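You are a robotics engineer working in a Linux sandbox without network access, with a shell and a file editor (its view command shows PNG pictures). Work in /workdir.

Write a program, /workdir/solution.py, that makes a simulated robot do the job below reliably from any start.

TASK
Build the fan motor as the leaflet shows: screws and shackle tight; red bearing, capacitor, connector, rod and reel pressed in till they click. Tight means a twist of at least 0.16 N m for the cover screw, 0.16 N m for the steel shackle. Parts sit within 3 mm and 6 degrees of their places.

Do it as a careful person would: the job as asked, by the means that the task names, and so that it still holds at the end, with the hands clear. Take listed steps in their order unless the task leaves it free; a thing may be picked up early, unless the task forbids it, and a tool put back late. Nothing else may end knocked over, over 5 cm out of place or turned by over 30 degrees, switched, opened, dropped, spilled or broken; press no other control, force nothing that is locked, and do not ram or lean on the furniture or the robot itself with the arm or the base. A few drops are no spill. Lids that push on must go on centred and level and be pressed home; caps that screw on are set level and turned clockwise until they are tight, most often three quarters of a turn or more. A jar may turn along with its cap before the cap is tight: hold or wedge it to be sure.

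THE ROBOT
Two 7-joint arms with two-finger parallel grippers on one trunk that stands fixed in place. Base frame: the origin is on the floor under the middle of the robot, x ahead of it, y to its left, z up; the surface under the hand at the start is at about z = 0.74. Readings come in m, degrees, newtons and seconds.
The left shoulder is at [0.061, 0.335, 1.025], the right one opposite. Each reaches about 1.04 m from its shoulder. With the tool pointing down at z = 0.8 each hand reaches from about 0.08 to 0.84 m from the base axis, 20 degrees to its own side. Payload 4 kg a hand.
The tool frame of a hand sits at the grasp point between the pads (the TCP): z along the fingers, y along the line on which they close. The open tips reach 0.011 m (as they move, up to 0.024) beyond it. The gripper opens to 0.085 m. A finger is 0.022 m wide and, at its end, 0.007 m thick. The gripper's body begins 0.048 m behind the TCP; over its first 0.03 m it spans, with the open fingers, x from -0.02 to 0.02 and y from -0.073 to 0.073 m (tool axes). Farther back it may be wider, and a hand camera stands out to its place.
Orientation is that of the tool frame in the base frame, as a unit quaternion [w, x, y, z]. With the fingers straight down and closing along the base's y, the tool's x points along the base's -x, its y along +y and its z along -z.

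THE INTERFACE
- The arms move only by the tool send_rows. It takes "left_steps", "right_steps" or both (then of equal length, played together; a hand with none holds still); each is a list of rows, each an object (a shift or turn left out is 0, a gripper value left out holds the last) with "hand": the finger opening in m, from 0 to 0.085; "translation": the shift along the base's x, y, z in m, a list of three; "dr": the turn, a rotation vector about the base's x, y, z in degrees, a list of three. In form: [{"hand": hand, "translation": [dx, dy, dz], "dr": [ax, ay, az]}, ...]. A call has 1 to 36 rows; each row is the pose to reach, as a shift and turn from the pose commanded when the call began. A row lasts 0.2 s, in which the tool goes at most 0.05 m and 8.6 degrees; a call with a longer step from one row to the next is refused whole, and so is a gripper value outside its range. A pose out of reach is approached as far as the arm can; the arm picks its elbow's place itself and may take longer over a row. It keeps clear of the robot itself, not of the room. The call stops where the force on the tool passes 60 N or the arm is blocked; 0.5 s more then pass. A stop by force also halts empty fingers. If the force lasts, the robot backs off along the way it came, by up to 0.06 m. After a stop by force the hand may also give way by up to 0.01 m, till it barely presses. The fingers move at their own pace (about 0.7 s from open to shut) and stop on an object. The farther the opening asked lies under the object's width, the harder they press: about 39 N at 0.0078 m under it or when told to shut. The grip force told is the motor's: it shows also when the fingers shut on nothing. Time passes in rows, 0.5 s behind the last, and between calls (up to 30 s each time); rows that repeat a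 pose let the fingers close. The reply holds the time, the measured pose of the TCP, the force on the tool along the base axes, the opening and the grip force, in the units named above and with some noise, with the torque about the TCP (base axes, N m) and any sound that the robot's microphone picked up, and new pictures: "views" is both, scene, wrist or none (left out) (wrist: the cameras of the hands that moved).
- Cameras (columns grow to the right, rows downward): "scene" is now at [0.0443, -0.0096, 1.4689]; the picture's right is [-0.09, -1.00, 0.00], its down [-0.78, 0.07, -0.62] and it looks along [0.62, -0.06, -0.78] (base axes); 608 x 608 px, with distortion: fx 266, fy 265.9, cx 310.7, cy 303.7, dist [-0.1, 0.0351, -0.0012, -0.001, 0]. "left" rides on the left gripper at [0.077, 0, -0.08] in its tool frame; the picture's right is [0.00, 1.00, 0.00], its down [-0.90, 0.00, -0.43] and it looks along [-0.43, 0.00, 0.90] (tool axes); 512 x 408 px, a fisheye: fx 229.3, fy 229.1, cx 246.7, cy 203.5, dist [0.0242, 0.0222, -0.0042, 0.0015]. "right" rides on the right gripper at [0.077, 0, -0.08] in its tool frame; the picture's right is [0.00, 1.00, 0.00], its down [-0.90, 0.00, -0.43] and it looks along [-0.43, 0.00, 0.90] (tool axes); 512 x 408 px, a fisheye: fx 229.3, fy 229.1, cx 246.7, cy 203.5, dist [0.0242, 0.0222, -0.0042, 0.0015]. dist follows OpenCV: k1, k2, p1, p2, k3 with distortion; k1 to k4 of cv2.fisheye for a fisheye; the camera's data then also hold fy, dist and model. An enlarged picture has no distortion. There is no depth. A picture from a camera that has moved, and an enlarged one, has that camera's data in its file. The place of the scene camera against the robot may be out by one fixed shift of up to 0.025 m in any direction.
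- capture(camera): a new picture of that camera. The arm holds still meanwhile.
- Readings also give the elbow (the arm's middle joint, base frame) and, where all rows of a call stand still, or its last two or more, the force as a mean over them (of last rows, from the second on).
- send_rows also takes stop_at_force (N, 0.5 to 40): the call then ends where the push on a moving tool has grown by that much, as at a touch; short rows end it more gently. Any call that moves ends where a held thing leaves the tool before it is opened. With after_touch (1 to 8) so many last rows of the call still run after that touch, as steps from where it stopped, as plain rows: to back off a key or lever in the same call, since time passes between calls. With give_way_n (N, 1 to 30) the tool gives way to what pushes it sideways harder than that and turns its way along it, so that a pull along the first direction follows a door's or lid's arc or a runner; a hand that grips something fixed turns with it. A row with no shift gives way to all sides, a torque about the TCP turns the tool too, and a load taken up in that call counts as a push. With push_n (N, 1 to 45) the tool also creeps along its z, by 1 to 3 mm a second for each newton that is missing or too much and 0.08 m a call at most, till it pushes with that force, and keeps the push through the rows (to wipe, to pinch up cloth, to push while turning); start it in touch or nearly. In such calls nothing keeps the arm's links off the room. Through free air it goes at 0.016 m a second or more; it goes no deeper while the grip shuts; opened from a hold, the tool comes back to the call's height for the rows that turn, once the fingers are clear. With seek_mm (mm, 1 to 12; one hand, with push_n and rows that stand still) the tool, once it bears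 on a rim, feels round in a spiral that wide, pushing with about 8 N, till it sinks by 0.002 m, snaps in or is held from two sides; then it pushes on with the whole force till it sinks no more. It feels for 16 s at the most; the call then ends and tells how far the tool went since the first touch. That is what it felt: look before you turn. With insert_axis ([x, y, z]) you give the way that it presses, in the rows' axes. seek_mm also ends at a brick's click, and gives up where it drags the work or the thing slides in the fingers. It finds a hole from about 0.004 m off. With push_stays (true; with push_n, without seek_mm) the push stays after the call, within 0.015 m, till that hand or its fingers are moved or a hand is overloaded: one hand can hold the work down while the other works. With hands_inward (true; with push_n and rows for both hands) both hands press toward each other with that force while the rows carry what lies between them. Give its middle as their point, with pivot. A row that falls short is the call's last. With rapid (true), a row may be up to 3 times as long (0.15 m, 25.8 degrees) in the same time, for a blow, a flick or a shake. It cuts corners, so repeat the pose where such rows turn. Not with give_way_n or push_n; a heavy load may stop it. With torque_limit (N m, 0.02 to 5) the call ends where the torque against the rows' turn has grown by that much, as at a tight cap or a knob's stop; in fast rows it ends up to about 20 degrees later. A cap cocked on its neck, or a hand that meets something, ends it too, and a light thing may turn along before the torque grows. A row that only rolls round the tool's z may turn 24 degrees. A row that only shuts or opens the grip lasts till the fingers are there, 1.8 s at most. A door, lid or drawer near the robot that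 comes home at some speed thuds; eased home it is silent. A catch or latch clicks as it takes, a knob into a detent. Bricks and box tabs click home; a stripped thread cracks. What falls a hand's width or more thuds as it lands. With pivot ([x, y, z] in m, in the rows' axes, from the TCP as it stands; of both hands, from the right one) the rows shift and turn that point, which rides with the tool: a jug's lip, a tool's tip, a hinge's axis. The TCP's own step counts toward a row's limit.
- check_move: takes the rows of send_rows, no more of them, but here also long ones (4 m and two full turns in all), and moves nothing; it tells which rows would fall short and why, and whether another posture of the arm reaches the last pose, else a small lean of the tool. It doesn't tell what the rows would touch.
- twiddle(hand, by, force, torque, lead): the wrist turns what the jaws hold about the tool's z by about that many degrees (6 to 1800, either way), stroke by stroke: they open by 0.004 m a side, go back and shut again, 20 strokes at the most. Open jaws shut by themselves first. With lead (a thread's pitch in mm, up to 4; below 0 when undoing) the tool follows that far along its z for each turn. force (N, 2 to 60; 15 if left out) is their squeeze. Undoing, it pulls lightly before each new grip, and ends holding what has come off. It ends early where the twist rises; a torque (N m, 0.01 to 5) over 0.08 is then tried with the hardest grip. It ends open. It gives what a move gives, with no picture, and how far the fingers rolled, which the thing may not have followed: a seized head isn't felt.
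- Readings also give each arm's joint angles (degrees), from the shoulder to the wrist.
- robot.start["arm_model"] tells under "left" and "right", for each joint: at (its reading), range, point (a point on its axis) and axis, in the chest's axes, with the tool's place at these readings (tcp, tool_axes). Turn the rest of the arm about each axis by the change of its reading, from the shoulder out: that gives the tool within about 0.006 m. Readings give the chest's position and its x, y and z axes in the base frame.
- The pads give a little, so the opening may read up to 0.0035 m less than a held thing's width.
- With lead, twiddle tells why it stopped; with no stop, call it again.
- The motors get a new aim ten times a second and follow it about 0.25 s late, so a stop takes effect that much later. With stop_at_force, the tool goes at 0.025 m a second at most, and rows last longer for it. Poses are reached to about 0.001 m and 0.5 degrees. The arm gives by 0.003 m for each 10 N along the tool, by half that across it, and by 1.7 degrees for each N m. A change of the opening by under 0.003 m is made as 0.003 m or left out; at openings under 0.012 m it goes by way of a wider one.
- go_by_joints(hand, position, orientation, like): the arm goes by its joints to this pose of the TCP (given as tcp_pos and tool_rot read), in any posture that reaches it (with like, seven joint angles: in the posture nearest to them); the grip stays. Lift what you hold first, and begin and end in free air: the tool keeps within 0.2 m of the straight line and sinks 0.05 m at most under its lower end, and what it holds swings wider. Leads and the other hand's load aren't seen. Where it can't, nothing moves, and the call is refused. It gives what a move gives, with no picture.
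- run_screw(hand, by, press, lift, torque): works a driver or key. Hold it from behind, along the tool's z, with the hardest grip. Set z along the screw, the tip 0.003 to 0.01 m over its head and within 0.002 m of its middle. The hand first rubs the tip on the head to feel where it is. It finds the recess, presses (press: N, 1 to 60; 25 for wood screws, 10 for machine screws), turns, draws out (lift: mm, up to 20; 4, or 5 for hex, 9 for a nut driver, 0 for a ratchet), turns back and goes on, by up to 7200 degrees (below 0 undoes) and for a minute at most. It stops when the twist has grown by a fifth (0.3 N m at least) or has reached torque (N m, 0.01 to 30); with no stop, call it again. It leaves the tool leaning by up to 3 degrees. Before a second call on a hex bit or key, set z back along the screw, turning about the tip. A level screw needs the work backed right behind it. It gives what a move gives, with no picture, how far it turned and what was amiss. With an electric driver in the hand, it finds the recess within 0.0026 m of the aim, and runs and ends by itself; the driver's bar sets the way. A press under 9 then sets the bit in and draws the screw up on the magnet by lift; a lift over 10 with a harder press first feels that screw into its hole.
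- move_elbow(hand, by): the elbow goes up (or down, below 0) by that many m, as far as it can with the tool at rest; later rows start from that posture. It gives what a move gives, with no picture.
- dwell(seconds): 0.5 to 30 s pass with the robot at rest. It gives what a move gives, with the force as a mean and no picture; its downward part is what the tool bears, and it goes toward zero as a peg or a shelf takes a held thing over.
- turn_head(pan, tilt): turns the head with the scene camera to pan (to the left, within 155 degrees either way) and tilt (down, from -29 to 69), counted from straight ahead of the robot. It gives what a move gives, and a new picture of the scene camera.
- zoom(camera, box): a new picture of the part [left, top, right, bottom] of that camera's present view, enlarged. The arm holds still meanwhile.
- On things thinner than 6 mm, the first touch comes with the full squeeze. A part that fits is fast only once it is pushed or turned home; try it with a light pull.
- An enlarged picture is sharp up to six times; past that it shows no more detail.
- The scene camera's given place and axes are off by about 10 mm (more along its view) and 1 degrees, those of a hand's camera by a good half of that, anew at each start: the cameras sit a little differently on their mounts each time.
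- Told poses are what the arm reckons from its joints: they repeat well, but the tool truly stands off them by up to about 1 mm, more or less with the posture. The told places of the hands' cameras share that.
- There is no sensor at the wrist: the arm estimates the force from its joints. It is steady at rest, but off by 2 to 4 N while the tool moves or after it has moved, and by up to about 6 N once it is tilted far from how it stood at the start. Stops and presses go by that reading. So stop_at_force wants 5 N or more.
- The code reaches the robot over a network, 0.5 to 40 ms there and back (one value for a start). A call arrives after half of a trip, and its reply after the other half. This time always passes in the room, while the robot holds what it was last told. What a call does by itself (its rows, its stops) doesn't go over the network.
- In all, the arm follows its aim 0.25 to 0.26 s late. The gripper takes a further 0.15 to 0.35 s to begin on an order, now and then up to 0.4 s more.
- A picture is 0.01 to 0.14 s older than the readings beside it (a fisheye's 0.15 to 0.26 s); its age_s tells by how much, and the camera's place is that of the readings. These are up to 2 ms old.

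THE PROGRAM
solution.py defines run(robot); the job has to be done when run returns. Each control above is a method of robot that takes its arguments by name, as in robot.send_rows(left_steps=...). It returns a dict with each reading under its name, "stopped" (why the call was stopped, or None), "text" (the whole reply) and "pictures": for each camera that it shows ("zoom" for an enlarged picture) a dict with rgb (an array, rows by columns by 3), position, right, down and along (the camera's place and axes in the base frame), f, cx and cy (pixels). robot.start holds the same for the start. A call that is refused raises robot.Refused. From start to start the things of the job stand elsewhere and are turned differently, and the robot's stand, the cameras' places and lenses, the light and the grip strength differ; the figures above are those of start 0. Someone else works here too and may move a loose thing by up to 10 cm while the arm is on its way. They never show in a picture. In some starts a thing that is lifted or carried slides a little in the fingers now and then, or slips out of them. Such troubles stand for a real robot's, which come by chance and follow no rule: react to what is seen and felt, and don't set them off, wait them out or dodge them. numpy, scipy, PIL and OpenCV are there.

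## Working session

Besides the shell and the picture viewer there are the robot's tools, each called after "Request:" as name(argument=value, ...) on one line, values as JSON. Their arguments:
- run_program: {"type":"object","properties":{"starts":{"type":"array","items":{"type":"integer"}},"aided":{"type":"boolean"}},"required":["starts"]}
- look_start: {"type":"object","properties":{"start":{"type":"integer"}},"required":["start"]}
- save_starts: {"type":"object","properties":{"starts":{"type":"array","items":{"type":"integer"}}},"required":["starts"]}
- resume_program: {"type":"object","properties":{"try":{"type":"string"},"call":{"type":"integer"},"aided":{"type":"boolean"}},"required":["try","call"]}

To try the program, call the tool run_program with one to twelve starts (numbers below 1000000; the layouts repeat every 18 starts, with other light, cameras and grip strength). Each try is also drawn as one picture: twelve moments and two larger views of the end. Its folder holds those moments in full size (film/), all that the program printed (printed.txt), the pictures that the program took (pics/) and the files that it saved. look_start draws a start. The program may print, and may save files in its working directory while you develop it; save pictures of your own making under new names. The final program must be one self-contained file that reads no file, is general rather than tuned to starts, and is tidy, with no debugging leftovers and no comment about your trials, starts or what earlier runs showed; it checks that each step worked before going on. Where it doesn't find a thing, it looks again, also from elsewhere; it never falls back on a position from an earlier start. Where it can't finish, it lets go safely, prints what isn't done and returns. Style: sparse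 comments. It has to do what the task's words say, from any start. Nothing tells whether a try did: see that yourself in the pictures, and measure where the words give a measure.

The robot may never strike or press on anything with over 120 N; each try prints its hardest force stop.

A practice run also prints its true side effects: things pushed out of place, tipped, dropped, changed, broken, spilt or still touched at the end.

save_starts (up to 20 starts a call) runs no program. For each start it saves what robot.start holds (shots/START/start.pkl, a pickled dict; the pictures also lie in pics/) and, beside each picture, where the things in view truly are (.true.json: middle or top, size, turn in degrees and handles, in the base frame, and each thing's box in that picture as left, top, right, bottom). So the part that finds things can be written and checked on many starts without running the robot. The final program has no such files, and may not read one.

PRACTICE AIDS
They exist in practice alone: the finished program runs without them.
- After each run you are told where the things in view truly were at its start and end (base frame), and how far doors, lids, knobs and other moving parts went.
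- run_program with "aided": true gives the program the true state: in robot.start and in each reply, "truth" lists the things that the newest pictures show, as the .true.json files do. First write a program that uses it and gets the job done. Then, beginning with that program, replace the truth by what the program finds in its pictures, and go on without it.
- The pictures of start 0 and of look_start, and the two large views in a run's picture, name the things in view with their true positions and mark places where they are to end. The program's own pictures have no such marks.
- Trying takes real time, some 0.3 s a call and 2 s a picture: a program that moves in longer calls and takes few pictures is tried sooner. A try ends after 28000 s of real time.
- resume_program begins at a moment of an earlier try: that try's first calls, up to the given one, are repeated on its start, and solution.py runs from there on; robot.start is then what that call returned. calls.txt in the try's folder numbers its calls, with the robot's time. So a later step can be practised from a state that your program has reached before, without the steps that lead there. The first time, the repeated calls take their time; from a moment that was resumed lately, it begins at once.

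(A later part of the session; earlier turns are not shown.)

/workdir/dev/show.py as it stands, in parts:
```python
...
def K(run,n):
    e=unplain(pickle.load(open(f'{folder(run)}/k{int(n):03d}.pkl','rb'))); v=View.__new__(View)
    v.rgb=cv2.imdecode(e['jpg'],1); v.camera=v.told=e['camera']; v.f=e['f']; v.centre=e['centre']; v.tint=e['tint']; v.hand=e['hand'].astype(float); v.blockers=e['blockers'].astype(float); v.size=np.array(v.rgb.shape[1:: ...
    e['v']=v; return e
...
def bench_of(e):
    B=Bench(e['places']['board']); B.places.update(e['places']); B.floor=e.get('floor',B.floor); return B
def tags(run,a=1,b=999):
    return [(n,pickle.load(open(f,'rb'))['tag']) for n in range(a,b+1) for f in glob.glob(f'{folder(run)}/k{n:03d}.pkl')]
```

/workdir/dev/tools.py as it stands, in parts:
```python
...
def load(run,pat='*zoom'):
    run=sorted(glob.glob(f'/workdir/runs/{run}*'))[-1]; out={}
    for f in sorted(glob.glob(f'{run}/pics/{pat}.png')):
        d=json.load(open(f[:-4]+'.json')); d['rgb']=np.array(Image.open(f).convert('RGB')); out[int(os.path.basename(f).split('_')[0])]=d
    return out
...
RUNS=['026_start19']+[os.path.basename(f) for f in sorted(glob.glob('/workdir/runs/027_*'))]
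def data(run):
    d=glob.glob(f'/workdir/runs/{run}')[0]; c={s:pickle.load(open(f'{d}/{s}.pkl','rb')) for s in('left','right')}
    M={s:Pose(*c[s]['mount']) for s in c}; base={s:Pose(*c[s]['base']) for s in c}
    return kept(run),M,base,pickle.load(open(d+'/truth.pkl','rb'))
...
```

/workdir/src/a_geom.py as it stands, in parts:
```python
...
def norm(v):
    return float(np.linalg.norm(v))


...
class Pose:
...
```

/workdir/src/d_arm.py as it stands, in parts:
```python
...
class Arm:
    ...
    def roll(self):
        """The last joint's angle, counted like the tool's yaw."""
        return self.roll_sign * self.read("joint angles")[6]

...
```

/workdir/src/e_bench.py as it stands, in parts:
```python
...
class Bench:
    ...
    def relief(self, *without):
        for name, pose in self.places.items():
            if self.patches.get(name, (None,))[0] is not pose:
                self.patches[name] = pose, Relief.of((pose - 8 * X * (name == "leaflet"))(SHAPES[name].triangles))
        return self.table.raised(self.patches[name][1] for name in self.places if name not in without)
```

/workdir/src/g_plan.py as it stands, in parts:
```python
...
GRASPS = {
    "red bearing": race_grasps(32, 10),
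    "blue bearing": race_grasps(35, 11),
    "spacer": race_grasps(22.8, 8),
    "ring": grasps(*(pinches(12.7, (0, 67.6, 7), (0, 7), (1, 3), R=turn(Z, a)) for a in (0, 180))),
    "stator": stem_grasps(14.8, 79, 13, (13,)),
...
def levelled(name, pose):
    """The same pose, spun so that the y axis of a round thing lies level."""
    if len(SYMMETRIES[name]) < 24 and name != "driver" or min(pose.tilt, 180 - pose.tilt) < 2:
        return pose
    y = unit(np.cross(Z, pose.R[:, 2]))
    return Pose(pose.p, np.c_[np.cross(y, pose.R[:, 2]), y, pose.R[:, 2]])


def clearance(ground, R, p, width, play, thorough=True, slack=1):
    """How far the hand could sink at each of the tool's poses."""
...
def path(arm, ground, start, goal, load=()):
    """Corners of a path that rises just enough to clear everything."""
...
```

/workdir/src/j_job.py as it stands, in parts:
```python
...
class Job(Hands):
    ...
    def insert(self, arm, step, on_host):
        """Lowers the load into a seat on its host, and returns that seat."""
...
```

```bash
cd /workdir; grep -v "found\|calibrated" runs/029_start2/log.txt | cut -c1-170 | sed -n '/study screw 1/,$p' | head -60; echo; grep -v "calibrated" runs/029_start7/log.txt | cut -c1-150 | grep "screw 3\|TROUBLE" | head -20; echo;  grep -v "found\|calibrated" runs/029_start10/log.txt | cut -c1-220 | sed -n '/study screw 3/,$p' | head -40
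```

```text
380s c269 k66 study screw 1 True [ 495.6 -323.2  755.6] t76 err [-1.4 -0.2  0.6] T t78 y-95.0 z748
380s c271 k68 plan screw 1 right True 9 [-0.6 -0.4 -0.7] [ 0.5  0.  -0.9] [348.3  59.7 777.8]
385s c273 k68   recheck screw 1 0.59 [-0.6  0.6  0. ]
396s c279 k69   touch -0.75 0.51 [ 2.1 -2.7  5.7]
397s c281 k69   recheck screw 1 0.62 [-2.9 -1.7  0. ]
404s c285 k70   grip screw 1 8.90 9 [ 505.8 -316.2  776.4] [-0.6 -0.4 -0.7] [ 492.3 -324.7  754.8] t76 err [-3.7 -2.7 -0.2] T t78 y-94.0 z748
404s c286 k70   held [ 5.  -1.4 25.3] [ 4.5 -1.5 25.3] 76.79 0.43
410s c289 k71   motor [ 1.5 -0.5 -0.4] -0.12 1.03
410s c290 k72   host cover [-0.5  1.  -0. ] 120.36 0.27
410s c291 k73   gauge 0.36 [ 0.2 -0.1  0.1] [-0.6  2.2 -0.3] 0.50 8.90
410s c291 k74   in hand [348.5  59.6 817.3] t2 err [-0.5  0.6 -4.7] T t5 y-159.0 z814
413s c293 k74   settled [-0.2  0.1 10.1] [-0.1 -0.1 -0. ] [349.1  60.4 795.6] t0 err [-0.9  1.4 -5.4] T t6 y-160.0 z792
414s c294 k74   lowered 7 [-0.2 -0.1  1.5] 1.38 2.98 [0.  0.1 0.3]
417s c297 k74 verify screw 1 [ 0.4  0.2 -0. ] 12.29 0.79 1.23 0.51 [350.   60.5 785.5] t12 err [ 1.   0.5 -0.5] T t0 y-161.0 z778
417s c297 k75 TROUBLE fitting the screw 1 the screw 1 does not sit in its place
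430s c304 k75 study screw 1 True [349.6  60.7 785.5] t12 err [ 0.6  0.7 -0.5] T t0 y-161.0 z778
430s c306 k77 plan screw 1 left True 9 [ 0. -0. -1.] [-0.2 -0.  -1. ] [349.2  60.3 777.4]
436s c308 k77   recheck screw 1 0.61 [-0.7 -0.1  0. ]
447s c315 k78   grip screw 1 8.90 9 [339.4  61.5 810.2] [ 0. -0. -1.] [348.9  60.5 785.5] t12 err [-0.1  0.5 -0.5] T t0 y-161.0 z778
447s c316 k78   held [ 8.  -0.2 23.2] [ 8.  -0.2 23.2] 11.92 0.39
450s c319 k79   motor [-2.  -0.7  1.1] -1.90 1.07
450s c320 k80   host cover [ 0.1 -0.4  0. ] 118.46 0.18
450s c321 k81   gauge 0.52 [-0.3 -0.4  0.1] [-1.3 -1.2  0.2] 0.41 8.90
450s c321 k82   in hand [349.1  60.3 816.7] t2 err [-0.9  1.3 -0.3] T t15 y-148.0 z808
456s c324 k82   settled [ 0.3 -0.1  9.9] [0.2 0.3 0.2] [347.6  62.  796.5] t0 err [-0.4  1.  -0.5] T t15 y-150.0 z787
457s c325 k82   lowered 7 [ 0.8 -0.3  4.7] -0.06 1.60 [ 0.5  1.2 -0.1]
458s c326 k82   lowered 11 [ 0.8 -0.   1.2] -0.06 1.60 [0.9 1.  2.6]
461s c329 k82 verify screw 1 [-2.4 -0.3  0. ] 18.96 -357.11 1.90 0.49 [344.4  61.9 786.7] t19 err [-2.6  0.9  0.7] T t0 y-149.0 z778
461s c329 k83 TROUBLE fitting the screw 1 the screw 1 does not sit in its place
465s c335 k83 study screw 1 True [345.3  61.3 786.6] t7 err [-1.7  0.3  0.6] T t0 y-149.0 z778
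465s c336 k85 verify screw 1 [-3.   0.1 -0. ] 19.51 7.12 1.95 0.42 [343.7  62.1 786.7] t20 err [-3.3  1.1  0.7] T t0 y-149.0 z778
465s c336 k86 TROUBLE fitting the screw 1 the screw 1 does not sit in its place
471s c342 k86 study screw 1 True [344.   62.2 786.7] t20 err [-3.   1.2  0.7] T t0 y-149.0 z778
471s c344 k88 plan screw 1 left True 9 [-0.2  0.1 -1. ] [ 0.2 -0.  -1. ] [347.4  62.  778.6]
476s c346 k88   recheck screw 1 0.58 [ 0.3 -0.   0. ]
484s c351 k89   grip screw 1 9.20 9 [341.6  60.1 813.4] [-0.1  0.1 -1. ] [344.2  62.1 786.7] t20 err [-2.8  1.1  0.7] T t0 y-149.0 z778
484s c352 k89   held [ 6.9 -0.  24.2] [ 6.4 -0.  24.1] 19.80 0.47
487s c355 k90   motor [-0.7  0.6 -0.2] -0.46 1.21
487s c356 k91   host cover [-0.  -0.3  0. ] 118.00 0.23
487s c357 k92   gauge 2.38 [ 3.   0.7 -1.9] [-2.2 22.2 -0. ] 0.60 9.20
487s c357 k93   in hand [350.1  61.1 820.9] t22 err [0.1 0.1 2.9] T t16 y-151.0 z809
494s c360 k93   settled [ 0.3 -0.2  9.9] [-0.1 -0.2  0.1] [347.   62.9 796.4] t0 err [ 1.  -0.1  2.4] T t6 y-152.0 z786
495s c361 k93   lowered 7 [0.7 0.  8.5] 0.26 1.86 [ 0.1 -0.7  0.4]
496s c362 k93   lowered 11 [ 1.3 -0.5  8.6] 0.26 1.86 [ 0.3 -0.4  1.1]
513s c363 k93   seek t: 512.9 None
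513s c363 k93   lowered None [3.3 2.  4. ] 0.26 1.86 [2.8 0.  7.3]
514s c364 k93   lowered 11 [3.1 2.  3.9] 0.26 1.86 [ 3.9 -0.7 10. ]
516s c367 k93   motor [-2.4 -0.5  0.4] -2.48 1.07
516s c368 k94   host cover [ 0.1 -0.4  0. ] 115.52 0.18
516s c369 k95   gauge 0.86 [-0.8 -0.3  0.1] [ 0.6 -4.5  0.1] 0.68 9.20
516s c369 k96   in hand [343.6  63.7 817.1] t5 err [0.6 0.7 2.1] T t11 y-156.0 z806
524s c373 k96   settled [-0.1  0.1 10. ] [ 0.1 -0.2  0. ] [344.5  66.1 796.8] t0 err [0.5 0.1 2.8] T t6 y-160.0 z786
525s c374 k96   lowered 7 [ 0.3 -0.3  8.4] 0.06 1.66 [0.3 1.3 0.2]
526s c375 k96   lowered 11 [ 0.5 -0.5  8.3] 0.06 1.66 [1.  0.9 1.3]
534s c376 k96   seek t: 533.6 stopped in row 4 (left hand): it sank and bears again, or is held from two sides; the commanded pose is now the measured one
534s c376 k96   lowered None [3.6 1.4 1.4] 0.06 1.66 [ 0.7 -0.2  2.2]
536s c379 k96 verify screw 1 [ 1.7  0.6 -0. ] 15.26 3.36 1.53 0.31 [346.7  66.3 786.9] t15 err [-1.3 -0.7  0.9] T t0 y-161.0 z778
536s c379 k97 TROUBLE fitting the screw 1 the screw 1 does not sit in its place
543s c385 k97 study screw 1 True [346.9  67.5 799.1] t179 err [-1.1  0.5 13.1] T t0 y-161.0 z778
543s c385 k99 TROUBLE fitting the screw 1 no grasp takes the screw 1 to its place

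96s c73 k21 found screw 3 0.42 [ 336.5 -338.   756.9] t80 err [40.5 22.  13.9] T t78 y157.0 z736
489s c342 k84 study screw 3 False [ 338.9 -273.1  756.9] t80 err [-55.1 -38.1  -3.1] T t4 y-90.0 z752
537s c416 k122 found screw 3 0.39 [ 336.7 -344.   756.9] t80 err [40.7 16.  13.9] T t78 y157.0 z736
572s c421 k122 study screw 3 False [ 336.7 -344.   756.9] t80 err [40.7 16.  13.9] T t78 y157.0 z736
605s c463 k144 found screw 3 0.39 [ 336.2 -279.   756.9] t80 err [-57.8 -44.   -3.1] T t4 y-90.0 z752
640s c468 k144 study screw 3 False [ 336.2 -279.   756.9] t80 err [-57.8 -44.   -3.1] T t4 y-90.0 z752
688s c542 k182 found screw 3 0.36 none
688s c542 k182 TROUBLE fitting the screw 3 the screw 3 is nowhere to be seen
751s c585 k202 found screw 3 0.36 none
829s c659 k238 found screw 3 0.40 [ 296.4 -359.3  745. ] t80 err [0.4 0.7 2. ] T t78 y157.0 z736
865s c664 k238 study screw 3 True [ 296.7 -360.3  745. ] t80 err [ 0.7 -0.3  2. ] T t78 y157.0 z736
865s c664 k240 TROUBLE fitting the screw 3 no grasp takes the screw 3 to its place
872s c671 k240 study screw 3 True [ 296.4 -360.   744.2] t78 err [0.4 0.  1.2] T t78 y157.0 z736
872s c671 k242 TROUBLE fitting the screw 3 no grasp takes the screw 3 to its place
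881s c678 k242 study screw 3 True [ 296.4 -360.3  744.6] t77 err [ 0.4 -0.3  1.6] T t78 y157.0 z736
881s c678 k244 TROUBLE fitting the screw 3 no grasp takes the screw 3 to its place
889s c685 k244 study screw 3 True [ 296.2 -360.2  744.6] t77 err [ 0.2 -0.2  1.6] T t78 y157.0 z736
889s c685 k246 TROUBLE fitting the screw 3 no grasp takes the screw 3 to its place
897s c692 k246 study screw 3 True [ 296.4 -360.1  744.5] t77 err [ 0.4 -0.1  1.5] T t78 y157.0 z736
897s c692 k248 TROUBLE fitting the screw 3 no grasp takes the screw 3 to its place

492s c337 k82 study screw 3 True [386.4 -66.1 757. ] t80 err [-1.6 -1.1  2. ] T t78 y175.0 z748
492s c339 k84 plan screw 3 right True 9 [-0.4  0.6 -0.7] [-0.   0.6 -0.8] [526.8 -13.8 779.2]
496s c340 k84     off [-0.3  3.2  2. ]
498s c341 k84     off [-1.9  4.   1.4]
498s c342 k84   recheck screw 3 0.53 [ 1.2  0.5 -0. ]
499s c343 k85     STOP stopped in row 2 (right hand): the arm was blocked (upper arm on something outside); the commanded pose is now the measured one
499s c343 k85 TROUBLE fitting the screw 3 the right arm stopped: stopped in row 2 (right hand): the arm was blocked (upper arm on something outside); the commanded pose is now the measured one
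506s c349 k85 study screw 3 True [386.4 -65.8 757. ] t80 err [-1.6 -0.8  2. ] T t78 y175.0 z748
506s c351 k87 plan screw 3 right True 9 [-0.4  0.6 -0.7] [-0.   0.6 -0.8] [526.8 -13.8 779.2]
513s c353 k87   recheck screw 3 0.60 [ 0.4  0.2 -0. ]
524s c359 k88   touch -1.76 1.14 [-0.3  1.2  2.2]
525s c361 k88   recheck screw 3 0.61 [-3.9  5.6  0. ]
532s c365 k89   grip screw 3 8.70 9 [391.9 -72.9 777.2] [-0.4  0.6 -0.7] [383.2 -59.9 755.2] t80 err [-3.8  5.1 -0.8] T t78 y174.0 z749
532s c366 k89   held [ 3.7  0.3 26.7] [ 3.7  0.3 26.8] 79.96 0.47
540s c369 k90   motor [-0.4 -0.1  0. ] 0.26 1.14
540s c370 k91   host cover [-0.1 -0.1 -0. ] 120.29 0.25
540s c371 k92   gauge 0.32 [-0.4  0.   0.1] [-0.  -1.2  0. ] 0.63 8.70
540s c371 k93   in hand [526.8 -13.7 818.2] t1 err [-0.2 -0.7 -8.8] T t2 y-77.0 z819
543s c373 k93   settled [-0.2 -0.3  9.9] [-0.  -0.1 -0.2] [526.6 -14.1 797.2] t0 err [-0.4 -1.1 -8.8] T t4 y-76.0 z798
544s c374 k93   lowered 7 [-0.1  0.   1.9] 2.10 3.70 [-0.1 -1.4  0. ]
547s c377 k93 verify screw 3 [ 2.5  0.3 -0. ] 21.71 -4.39 2.17 0.24 [529.8 -13.2 787.4] t22 err [ 0.8  1.8 -0.6] T t41 y-81.0 z778
547s c377 k94 TROUBLE fitting the screw 3 the screw 3 does not sit in its place
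552s c383 k94 study screw 3 True [528.4 -14.7 792.8] t106 err [-0.6  0.3  4.8] T t41 y-81.0 z778
552s c385 k96 plan screw 3 right False 9 [-0.1  0.1 -1. ] [ 0.  -0.3 -0.9] [ 515.7 -159.2  755.6]
558s c387 k96   recheck screw 3 0.55 [-0.6 -0.3 -0. ]
565s c392 k97   grip screw 3 8.70 9 [538.5 -22.3 813.2] [-0.1  0.1 -1. ] [528.3 -14.5 792.8] t106 err [-1.7  0.5  4.8] T t39 y-80.0 z777
565s c393 k97   held [ 9.2 -0.2 21.9] [ 9.2 -0.2 21.9] 107.44 0.34
570s c396 k98   gauge 0.17 [-0.1  0.1  0. ] [ 0.  -1.2  0.2] 0.38 8.70
570s c396 k99   in hand [ 516.  -166.4  782.4] t80 err [-0.   3.6  4.4] T t12 y-123.0 z769
573s c399 k99   put [0.6 0.  7.4]
581s c407 k99 study screw 3 True [ 518.6 -178.1  757. ] t80 err [-1.4 -0.1  2. ] T t78 y-149.0 z748
581s c409 k101 plan screw 3 right True 9 [-0.3  0.7 -0.6] [-0.1  0.5 -0.9] [526.6 -13.8 779.2]
586s c410 k101     STOP stopped in row 9 (right hand): the arm was blocked (upper arm on something outside); the commanded pose is now the measured one
586s c410 k101 TROUBLE fitting the screw 3 the right arm stopped: stopped in row 9 (right hand): the arm was blocked (upper arm on something outside); the commanded pose is now the measured one
592s c416 k101 study screw 3 True [ 518.7 -178.3  757. ] t80 err [-1.3 -0.3  2. ] T t78 y-149.0 z748
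592s c418 k103 plan screw 3 right True 9 [-0.3  0.7 -0.6] [-0.1  0.5 -0.9] [526.6 -13.8 779.2]
597s c419 k103     STOP stopped in row 10 (right hand): the arm was blocked (upper arm on something outside); the commanded pose is now the measured one
597s c419 k103 TROUBLE fitting the screw 3 the right arm stopped: stopped in row 10 (right hand): the arm was blocked (upper arm on something outside); the commanded pose is now the measured one
603s c425 k103 study screw 3 True [ 519.3 -178.1  757. ] t80 err [-0.7 -0.1  2. ] T t78 y-149.0 z748
603s c427 k105 plan screw 3 right True 9 [-0.3  0.7 -0.6] [-0.1  0.5 -0.9] [526.6 -13.8 779.2]
```

```bash
cd /workdir; OMP_NUM_THREADS=1 python3 dev/show.py 6 250 029_start2 67-75 029_start10 88-94 029_start3 96 97; python3 - <<'E'
import json,glob
for f in sorted(glob.glob('/workdir/runs/029_start10/film/*'))[:20]: print(f[-22:],end=' ')
E
```

```text
start10/film/00_0s.png tart10/film/01_20s.png tart10/film/02_50s.png tart10/film/03_78s.png art10/film/04_129s.png art10/film/05_164s.png art10/film/06_216s.png art10/film/07_275s.png art10/film/08_342s.png art10/film/09_424s.png art10/film/10_552s.png art10/film/11_649s.png 
```

View /tmp/m.png

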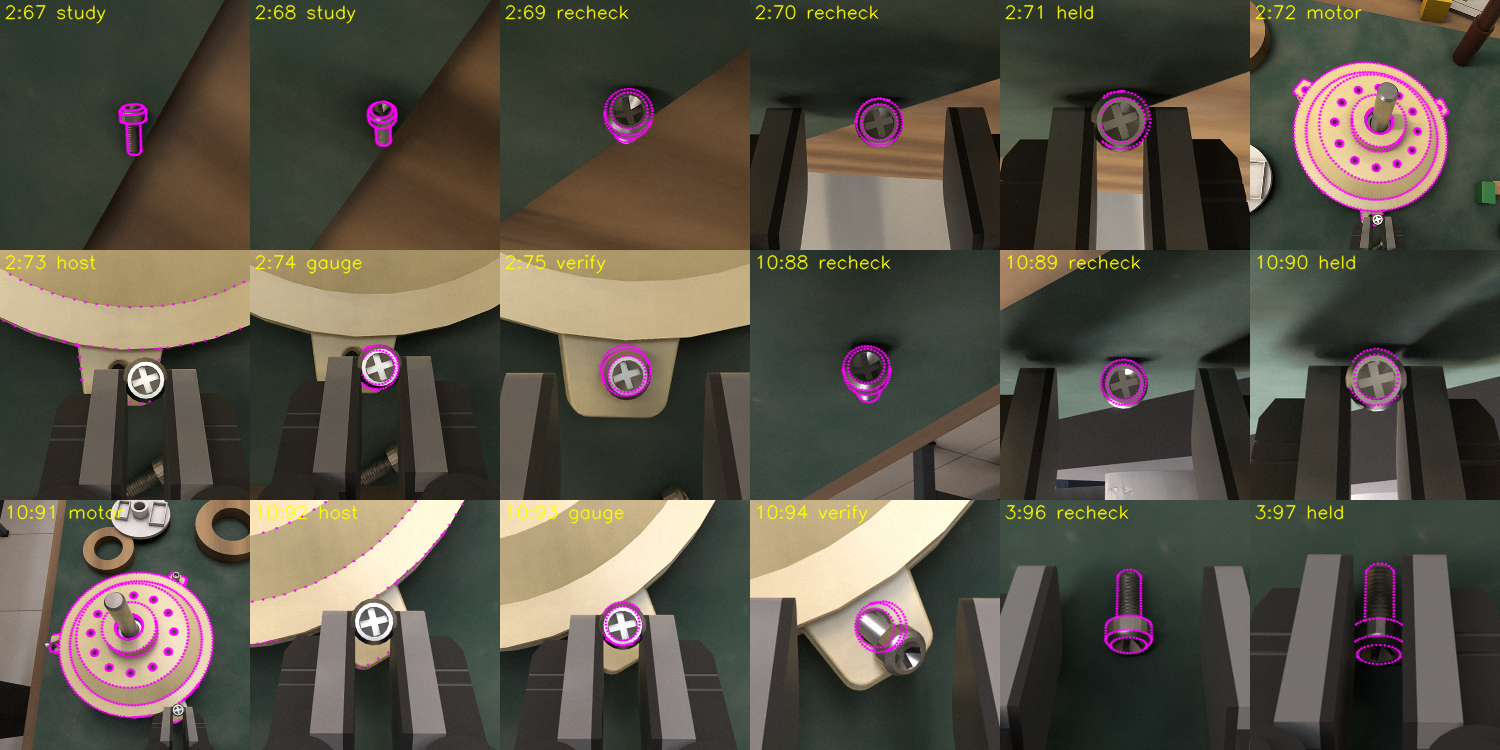

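View /workdir/runs/029_start10/film.png

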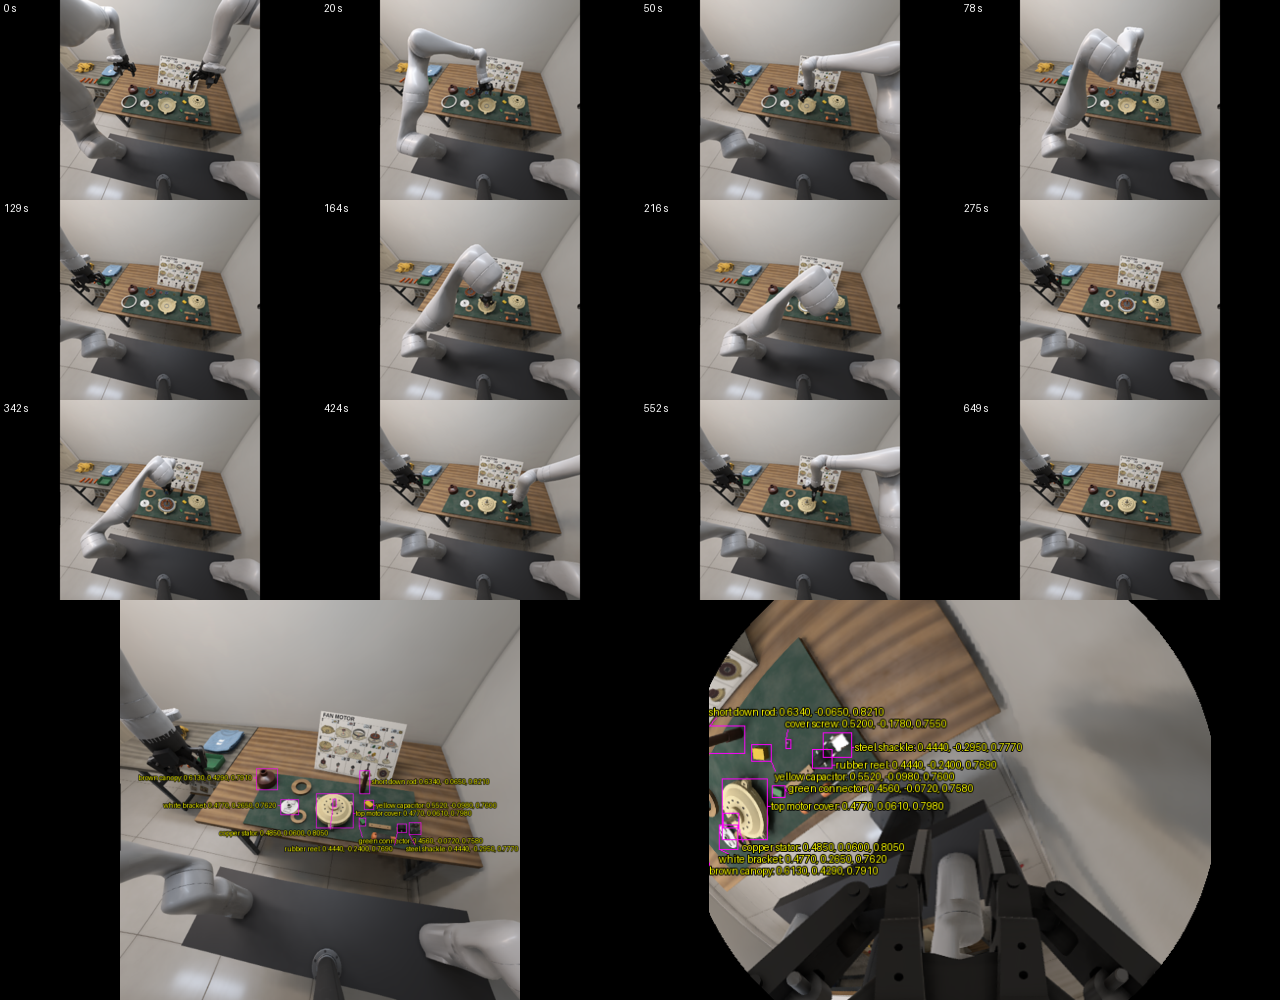

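```bash
cd /workdir; cat > solution.py <<'E'
import numpy as np
from scipy.spatial.transform import Rotation as Ro
np.set_printoptions(precision=2,suppress=True,linewidth=200)
def run(robot):
    r=robot.dwell(seconds=.5)
    def show(t,r,s='right'):
        R=Ro.from_quat(np.roll(r[s+'_tool_rot'],-1)).as_matrix()
        print(t,s[0],np.array(r[s+'_tcp_pos']),R[:,2],'el',np.array(r[s+'_elbow']),np.round(r[s+'_joint angles']).astype(int),'%.1f'%r['t'],(r['stopped'] or '')[:60])
    show('s',r); show('s',r,'left')
    for s in ('right','left'):
        r=robot.move_elbow(hand=s,by=.4); show('up',r,s); print(r['text'][:100].replace('\n',' '))
    r=robot.move_elbow(hand='right',by=.4); show('up',r)
    p=np.array(r['right_tcp_pos'])
    def go(v,d,n):
        return robot.send_rows(right_steps=[dict(translation=list(np.array(d)*k/n),dr=list(np.array(v)*k/n)) for k in range(1,n+1)])
    r=go([0,0,0],[0,0,.08],3)
    for v in ([25,0,0],[25,0,0],[-50,0,0],[-25,0,0],[-25,0,0],[50,0,0],[0,0,80],[0,0,-80],[0,0,-60],[0,0,60]):
        r=go(v,[0,0,0],int(np.abs(v).max()/8)+1); show(str(v),r)
    for d in ([0,.25,0],[0,-.25,0],[-.2,0,0],[0,.25,0],[.2,0,0],[0,-.25,0]):
        r=go([0,0,0],d,6); show(str(d),r)
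E
```

```text
(no output)
```

Request:
resume_program(try="029_start10", call=425)

```text
start 10: the program ran to its end; ended at 643 s after 21 calls; force stops 0; side effects: none; picture: runs/030_start10/film.png
truly, at the start (base frame, m): rotor ring middle [0.47, 0.417, 0.759], turned -179.0 degrees; copper stator middle [0.604, 0.24, 0.802], turned -90.0 degrees; brass spacer middle [0.634, 0.005, 0.756], turned -90.0 degrees; blue bearing middle [0.634, 0.083, 0.757], turned -27.0 degrees; top motor cover middle [0.572, -0.215, 0.769], turned -90.0 degrees; white bracket middle [0.477, 0.265, 0.762], turned -7.0 degrees; brown canopy middle [0.613, 0.429, 0.791], turned 178.0 degrees; red bearing middle [0.634, 0.142, 0.757], turned -44.0 degrees; cover screw middle [0.388, -0.064, 0.756], turned 127.0 degrees; cover screw middle [0.444, -0.15, 0.76], turned -90.0 degrees; cover screw middle [0.444, -0.185, 0.76], turned -90.0 degrees; yellow capacitor middle [0.552, -0.098, 0.76], turned 24.0 degrees; green connector middle [0.456, -0.072, 0.758], turned -38.0 degrees; short down rod middle [0.634, -0.065, 0.821], turned -90.0 degrees; steel shackle middle [0.444, -0.295, 0.777], turned -90.0 degrees; rubber reel middle [0.444, -0.24, 0.769], turned -90.0 degrees
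truly, at the end (base frame, m): rotor ring middle [0.484, 0.06, 0.781], turned 167.0 degrees; copper stator middle [0.485, 0.06, 0.805], turned -90.0 degrees; brass spacer middle [0.484, 0.06, 0.796], turned -45.0 degrees; blue bearing middle [0.484, 0.06, 0.805], turned -30.0 degrees; top motor cover middle [0.477, 0.061, 0.798], turned -90.0 degrees; white bracket middle [0.477, 0.265, 0.762], turned -7.0 degrees; brown canopy middle [0.613, 0.429, 0.791], turned 178.0 degrees; red bearing middle [0.484, 0.06, 0.761], turned -43.0 degrees; cover screw middle [0.52, -0.178, 0.755], turned -149.0 degrees; cover screw middle [0.396, 0.058, 0.787], turned -83.0 degrees; cover screw middle [0.527, 0.133, 0.786], turned -65.0 degrees; yellow capacitor middle [0.552, -0.098, 0.76], turned -175.0 degrees; green connector middle [0.456, -0.072, 0.758], turned -63.0 degrees; short down rod middle [0.634, -0.065, 0.821], turned -90.0 degrees; steel shackle middle [0.444, -0.295, 0.777], turned -90.0 degrees; rubber reel middle [0.444, -0.24, 0.769], turned -90.0 degrees
s r [ 0.53 -0.16  0.82] [ 0.  0. -1.] el [ 0.35 -0.33  1.32] [  2  45 -30  92  27  50  19] 604.3 
s l [0.33 0.47 1.08] [ 0. -0. -1.] el [0.03 0.4  1.44] [ 59 -12  74 103  12  81 -17] 604.3 
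up r [ 0.53 -0.16  0.82] [ 0.  0. -1.] el [ 0.34 -0.28  1.34] [ 11  42 -13  92  12  47  31] 605.7 
t: 605.7 left_tcp_pos: [0.3307, 0.4696, 1.0799] left_tool_rot: [0.001, 0.966, 0.259, 0.001] left_wri
up l [0.33 0.47 1.08] [ 0. -0. -1.] el [0.04 0.37 1.44] [ 48  -7  69 103   7  80 -10] 606.9 
t: 606.9 left_tcp_pos: [0.3307, 0.4696, 1.0799] left_tool_rot: [0.001, 0.966, 0.259, 0.001] left_wri
up r [ 0.53 -0.16  0.82] [ 0.  0. -1.] el [ 0.34 -0.28  1.34] [ 11  42 -13  92  12  47  31] 607.7 
[25, 0, 0] r [ 0.53 -0.16  0.9 ] [ 0.    0.42 -0.91] el [ 0.3  -0.4   1.36] [-14  37 -30  95 -10  48  57] 610.3 
[25, 0, 0] r [ 0.53 -0.16  0.9 ] [ 0.    0.77 -0.64] el [ 0.32 -0.52  1.29] [-35  51 -44  98 -24  46  81] 611.6 
[-50, 0, 0] r [ 0.53 -0.16  0.9 ] [ 0.  0. -1.] el [ 0.3  -0.29  1.37] [ 12  35 -13  87   9  59  33] 613.7 
[-25, 0, 0] r [ 0.54 -0.16  0.9 ] [-0.   -0.42 -0.91] el [ 0.31 -0.19  1.33] [30 43 -3 76 24 76 18] 615.0 
[-25, 0, 0] r [ 0.53 -0.16  0.9 ] [ 0.   -0.77 -0.64] el [ 0.32 -0.1   1.25] [42 57  4 64 33 95 13] 617.1 
[50, 0, 0] r [ 0.53 -0.16  0.9 ] [ 0. -0. -1.] el [ 0.3  -0.29  1.37] [ 12  35 -13  87   9  58  33] 619.8 
[0, 0, 80] r [ 0.53 -0.16  0.9 ] [-0.  0. -1.] el [ 0.32 -0.34  1.35] [ -1  39 -34  87  24  62 102] 622.5 
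[0, 0, -80] r [ 0.53 -0.16  0.9 ] [-0. -0. -1.] el [ 0.3  -0.29  1.37] [ 11  35 -13  87   9  59  33] 625.2 
[0, 0, -60] r [ 0.53 -0.16  0.9 ] [-0.  0. -1.] el [ 0.28 -0.25  1.37] [ 21  34   2  87  -2  59 -19] 627.3 
[0, 0, 60] r [ 0.54 -0.16  0.9 ] [-0. -0. -1.] el [ 0.3  -0.29  1.37] [ 11  35 -14  87   9  59  33] 629.7 
[0, 0.25, 0] r [0.54 0.09 0.9 ] [ 0.  0. -1.] el [ 0.33 -0.14  1.28] [ 36  52 -12  53  10  76  14] 632.3 
[0, -0.25, 0] r [ 0.53 -0.16  0.9 ] [ 0.  0. -1.] el [ 0.3  -0.29  1.37] [ 11  35 -14  87   9  58  33] 634.8 
[-0.2, 0, 0] r [ 0.34 -0.16  0.9 ] [ 0.  0. -1.] el [ 0.17 -0.3   1.43] [ 17  15 -18 121   7  44  21] 636.6 
[0, 0.25, 0] r [0.33 0.09 0.9 ] [ 0.  0. -1.] el [ 0.23 -0.16  1.37] [ 46  35 -18  88  12  59  -6] 639.1 
[0.2, 0, 0] r [0.54 0.09 0.9 ] [ 0.  0. -1.] el [ 0.34 -0.14  1.28] [ 35  53 -16  53  13  76  12] 641.0 
[0, -0.25, 0] r [ 0.53 -0.16  0.9 ] [ 0.  0. -1.] el [ 0.3  -0.3   1.37] [  9  36 -17  87  12  59  31] 642.9
```

```bash
cd /workdir; grep -h "calibrated\|on top\|touch\|leaflet" runs/029_start*/log.txt | cut -c1-120; cat > /tmp/d3.py <<'E'
import sys; sys.path.insert(0,'/workdir/dev')
from show import *
print([ (r[-2:],round(b['left'].p[2],1),round(b['right'].p[2],1)) for r in RUNS for b in [data(r)[2]]])
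for run in ('029_start3','029_start2','029_start7','029_start10'):
    print([round(K(run,n)['places']['board'].p[2],1) for n,t in tags(run,1,90) if t=='study'][::2])
E
OMP_NUM_THREADS=1 python3 /tmp/d3.py
```

```text
31s c16 k0 calibrated left [483.7  59.6 753. ] -0.18 1.23
56s c29 k0 calibrated right [484.   59.6 753.3] 0.16 1.24
65s c32 k0 leaflet [228.4 -65.9 -12.1] -4.41 0.36
177s c110 k28   on top [0.  0.4 0.2]
524s c359 k88   touch -1.76 1.14 [-0.3  1.2  2.2]
32s c17 k0 calibrated left [432.6  61.2 752.4] -0.57 1.30
57s c30 k0 calibrated right [433.   59.8 751.7] 0.34 1.17
67s c33 k0 leaflet [244.2  27.4 -12.1] -9.08 0.58
172s c108 k28   on top [-0.1 -0.5  0.6]
396s c279 k69   touch -0.75 0.51 [ 2.1 -2.7  5.7]
32s c16 k0 calibrated left [433.9 -89.6 752.5] 0.05 1.18
56s c29 k0 calibrated right [433.2 -90.2 753.2] 0.26 1.19
65s c31 k0 leaflet [239.3 -30.4 -12.7] 15.53 0.36
174s c106 k28   on top [ 0.4 -0.5  1. ]
472s c335 k82   touch -1.74 0.26 [-1.9  2.2  1.7]
553s c399 k95   touch -1.84 0.25 [-1.   2.1  2.5]
608s c435 k104   touch -2.17 0.26 [-0.6  0.5  5.7]
663s c466 k110   touch -1.48 0.46 [ 2.3 -2.6  3.7]
32s c16 k0 calibrated left [435.7  10.  751.6] -0.06 1.21
57s c29 k0 calibrated right [435.2  10.6 753.2] -0.40 1.17
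66s c32 k0 leaflet [234.4  69.5 -11.5] 7.28 0.39
176s c109 k28   on top [ 0.6 -0.3  1.4]
[('19', np.float64(752.7), np.float64(753.4)), ('20', np.float64(753.2), np.float64(752.8)), ('22', np.float64(752.4), np.float64(752.4)), ('23', np.float64(752.1), np.float64(753.0)), ('24', np.float64(751.9), np.float64(752.8)), ('25', np.float64(752.3), np.float64(752.7)), ('26', np.float64(752.0), np.float64(752.3)), ('27', np.float64(751.2), np.float64(753.2)), ('29', np.float64(752.6), np.float64(752.6)), ('30', np.float64(752.3), np.float64(752.7)), ('31', np.float64(752.1), np.float64(752.4)), ('32', np.float64(752.2), np.float64(753.3)), ('35', np.float64(751.7), np.float64(752.4))]
[np.float64(753.2), np.float64(753.2), np.float64(753.2), np.float64(753.2), np.float64(753.2), np.float64(753.2), np.float64(753.2), np.float64(753.2), np.float64(753.2), np.float64(753.2), np.float64(753.2)]
[np.float64(751.7), np.float64(751.7), np.float64(751.7), np.float64(751.7), np.float64(751.7), np.float64(751.7), np.float64(751.7), np.float64(751.7), np.float64(751.7), np.float64(751.7)]
[np.float64(753.2), np.float64(753.2), np.float64(753.2), np.float64(753.2), np.float64(753.2), np.float64(753.2), np.float64(753.2), np.float64(753.2), np.float64(753.2)]
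[np.float64(753.3), np.float64(753.3), np.float64(753.3), np.float64(753.3), np.float64(753.3), np.float64(753.3), np.float64(753.3), np.float64(753.3), np.float64(753.3), np.float64(753.3)]
```

```bash
cd /workdir; cat /tmp/p1.py; cat > /tmp/d4.py <<'E'
import sys; sys.path.insert(0,'/workdir/dev')
from show import *
e=K('029_start3',230); B=bench_of(e); q=B.places['driver']; print(q.p,q.R)
q=levelled('driver',q); print(q.R); G=GRASPS['driver']; print(G)
for i in range(len(G.R)):
    t=q@Pose(G.p[i],G.R[i]); print(t.p,t.R,clearance(B.relief('driver'),t.R,t.p,28.4,3))
E
OMP_NUM_THREADS=1 python3 /tmp/d4.py
```

```text
import sys; sys.path.insert(0,'dev')
from tools import *
exec(open('dev/devlog.py').read().replace("open('log.txt','a')","open('/tmp/log.txt','a')"))
class Fake:
    start=pickle.load(open('shots/3/start.pkl','rb'))
Arm.reaches=lambda s,g:True
print({k:len(g.cost) for k,g in GRASPS.items()})
for r in sys.argv[1:]:
    K,T,B,wide,tiles=setup([x for x in RUNS if x.endswith(r)][0]); F=Finder(B); J=Job(Fake); J.bench=B; J.places=B.places
    for a in J.arms: a.aim=a.park; a.readings[a.side+'_joint angles']=[0]*7
    B.places['leaflet']=B.board@Pose((228,0,-12))
    for name in LOOKS: F.find(wide+tiles,name)
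    print('==',r,B.board.p)
    for st in LOWER_STEPS+UPPER_STEPS:
        n=st.name
        for hop in range(4):
            if n not in B.places: print(n,'missing'); break
            t=time.time()
            try: pl=Planner(J.arms,B,n,J.seats(st),st.drop,J.arm_for(B.places[n].p)).plan(lambda a:0,st.entries[0])
            except Trouble as e: print(n,e); break
            a,b=pl.start@pl.grasp,pl.target@pl.grasp; u=a.inv()(pl.start(SHAPES[n].middle if n not in SCREWS else 13.5*Z))
            f=lambda q:'%.0f%s'%(angle(q.R[:,2],-Z),'u' if q.R[2,0]>0.02 else 'd' if q.R[2,0]<-.02 else '')
            if not pl.final or hop or f(a)!='0' or f(b)!='0' or r==sys.argv[1]: print(' ',n,'t%.0f'%pl.start.tilt,pl.arm.side[0],'w',pl.width,f(a),f(b),'u%.1f w%.1f'%(u[0],finger_tip(pl.width)-u[2]),'final' if pl.final else 't%.0f %s'%(pl.target.tilt,(pl.target.p-B.board.p).round()),'%.1fs'%(time.time()-t))
            B.places[n]=pl.target
            if pl.final: break
        B.places[n]=J.seats(st)[0] if n not in B.places or not pl.final else B.places[n]; J.mounted.append(n)
[ 337.05 -466.    760.16] [[-0.01 -1.   -0.  ]
 [ 0.05 -0.    1.  ]
 [-1.    0.01  0.05]]
[[-0.   -1.   -0.  ]
 [ 0.05 -0.    1.  ]
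 [-1.    0.    0.05]]
Grasps(R=array([[[-0.,  0.,  1.],
        [ 0.,  1.,  0.],
        [-1.,  0., -0.]],

       [[-0.,  0.,  1.],
        [ 0.,  1.,  0.],
        [-1.,  0., -0.]]]), p=array([[-15.99,   0.  , 124.  ],
       [-13.99,   0.  , 124.  ]]), width=array([28.4, 28.4]), cost=array([0.01, 0.01]), final=array([ True,  True]))
[ 336.95 -342.99  782.53] [[ 0.   -1.   -0.  ]
 [-1.   -0.    0.05]
 [-0.05  0.   -1.  ]] [4.81]
[ 336.95 -342.89  780.53] [[ 0.   -1.   -0.  ]
 [-1.   -0.    0.05]
 [-0.05  0.   -1.  ]] [2.81]
```

```bash
cd /workdir; python3 - <<'E'
import pickle,json,glob,numpy as np
s=pickle.load(open('shots/3/start.pkl','rb')); print(s['arm_model']['right']['range'])
for n in range(18):
    T={}
    for f in glob.glob(f'shots/{n}/pics/*.true.json'):
        d=json.load(open(f)); d=d if isinstance(d,list) else d.get('things',d)
        for t in d: T[t['name']]=t
    b=np.array(T['fan job board']['centre'])*1000; g=b[:2]+(-132,-253)
    print(n,b[:2],'R %.0f L %.0f'%(np.linalg.norm(np.r_[g-(61,-335),67]),np.linalg.norm(np.r_[g-(61,335),67])), (np.array(T['cross screwdriver']['centre'])*1000-b)[:2].round() if 'cross screwdriver' in T else '')
E
```

```text
[[-175.0, 175.0], [-126.0, 126.0], [-175.0, 175.0], [2.0, 145.0], [-175.0, 175.0], [-117.0, 117.0], [-175.0, 175.0]]Traceback (most recent call last):
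  File "<stdin>", line 8, in <module>
KeyError: 'fan job board'
```

```bash
cd /workdir; python3 - <<'E'
import pickle,json,glob,numpy as np
for n in range(18):
    T={}
    for f in glob.glob(f'shots/{n}/pics/*.true.json'):
        d=json.load(open(f)); d=d if isinstance(d,list) else d.get('things',d)
        for t in d: T[t['name']]=t
    if 'lower motor cover' in T: b=np.array(T['lower motor cover']['centre'])*1000+(42,0,0)
    elif 'top motor cover' in T: b=np.array(T['top motor cover']['centre'])*1000+(-53,275,0)
    else: print(n,list(T)); continue
    g=b[:2]+(-132,-253)
    print(n,b[:2],'R %.0f L %.0f'%(np.linalg.norm(np.r_[g-(61,-335),67]),np.linalg.norm(np.r_[g-(61,335),67])), (np.array(T['cross screwdriver']['centre'])*1000-b)[:2].round() if 'cross screwdriver' in T else '')
E
```

```text
0 [469. -90.] R 284 L 735 
1 [419. 110.] R 304 L 533 
2 [469.  60.] R 318 L 600 
3 [469. -90.] R 284 L 735 [-132. -275.]
4 [419. -90.] R 236 L 718 
5 [519.  10.] R 345 L 667 [-132. -275.]
6 [519. -90.] R 333 L 755 [-132. -275.]
7 [469.  10.] R 299 L 644 
8 [619. -40.] R 433 L 762 [-132. -275.]
9 [568.  10.] R 392 L 692 [-131. -275.]
10 [519.  60.] R 362 L 624 
11 [469. -40.] R 287 L 689 [-132. -275.]
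12 [419.  10.] R 253 L 624 [-132. -275.]
13 [468.  60.] R 317 L 599 [-131. -275.]
14 [519.  10.] R 345 L 667 [-132. -275.]
15 [568. 110.] R 427 L 611 [-131. -275.]
16 [619. -40.] R 433 L 762 [-132. -275.]
17 [519. -90.] R 333 L 755 
```

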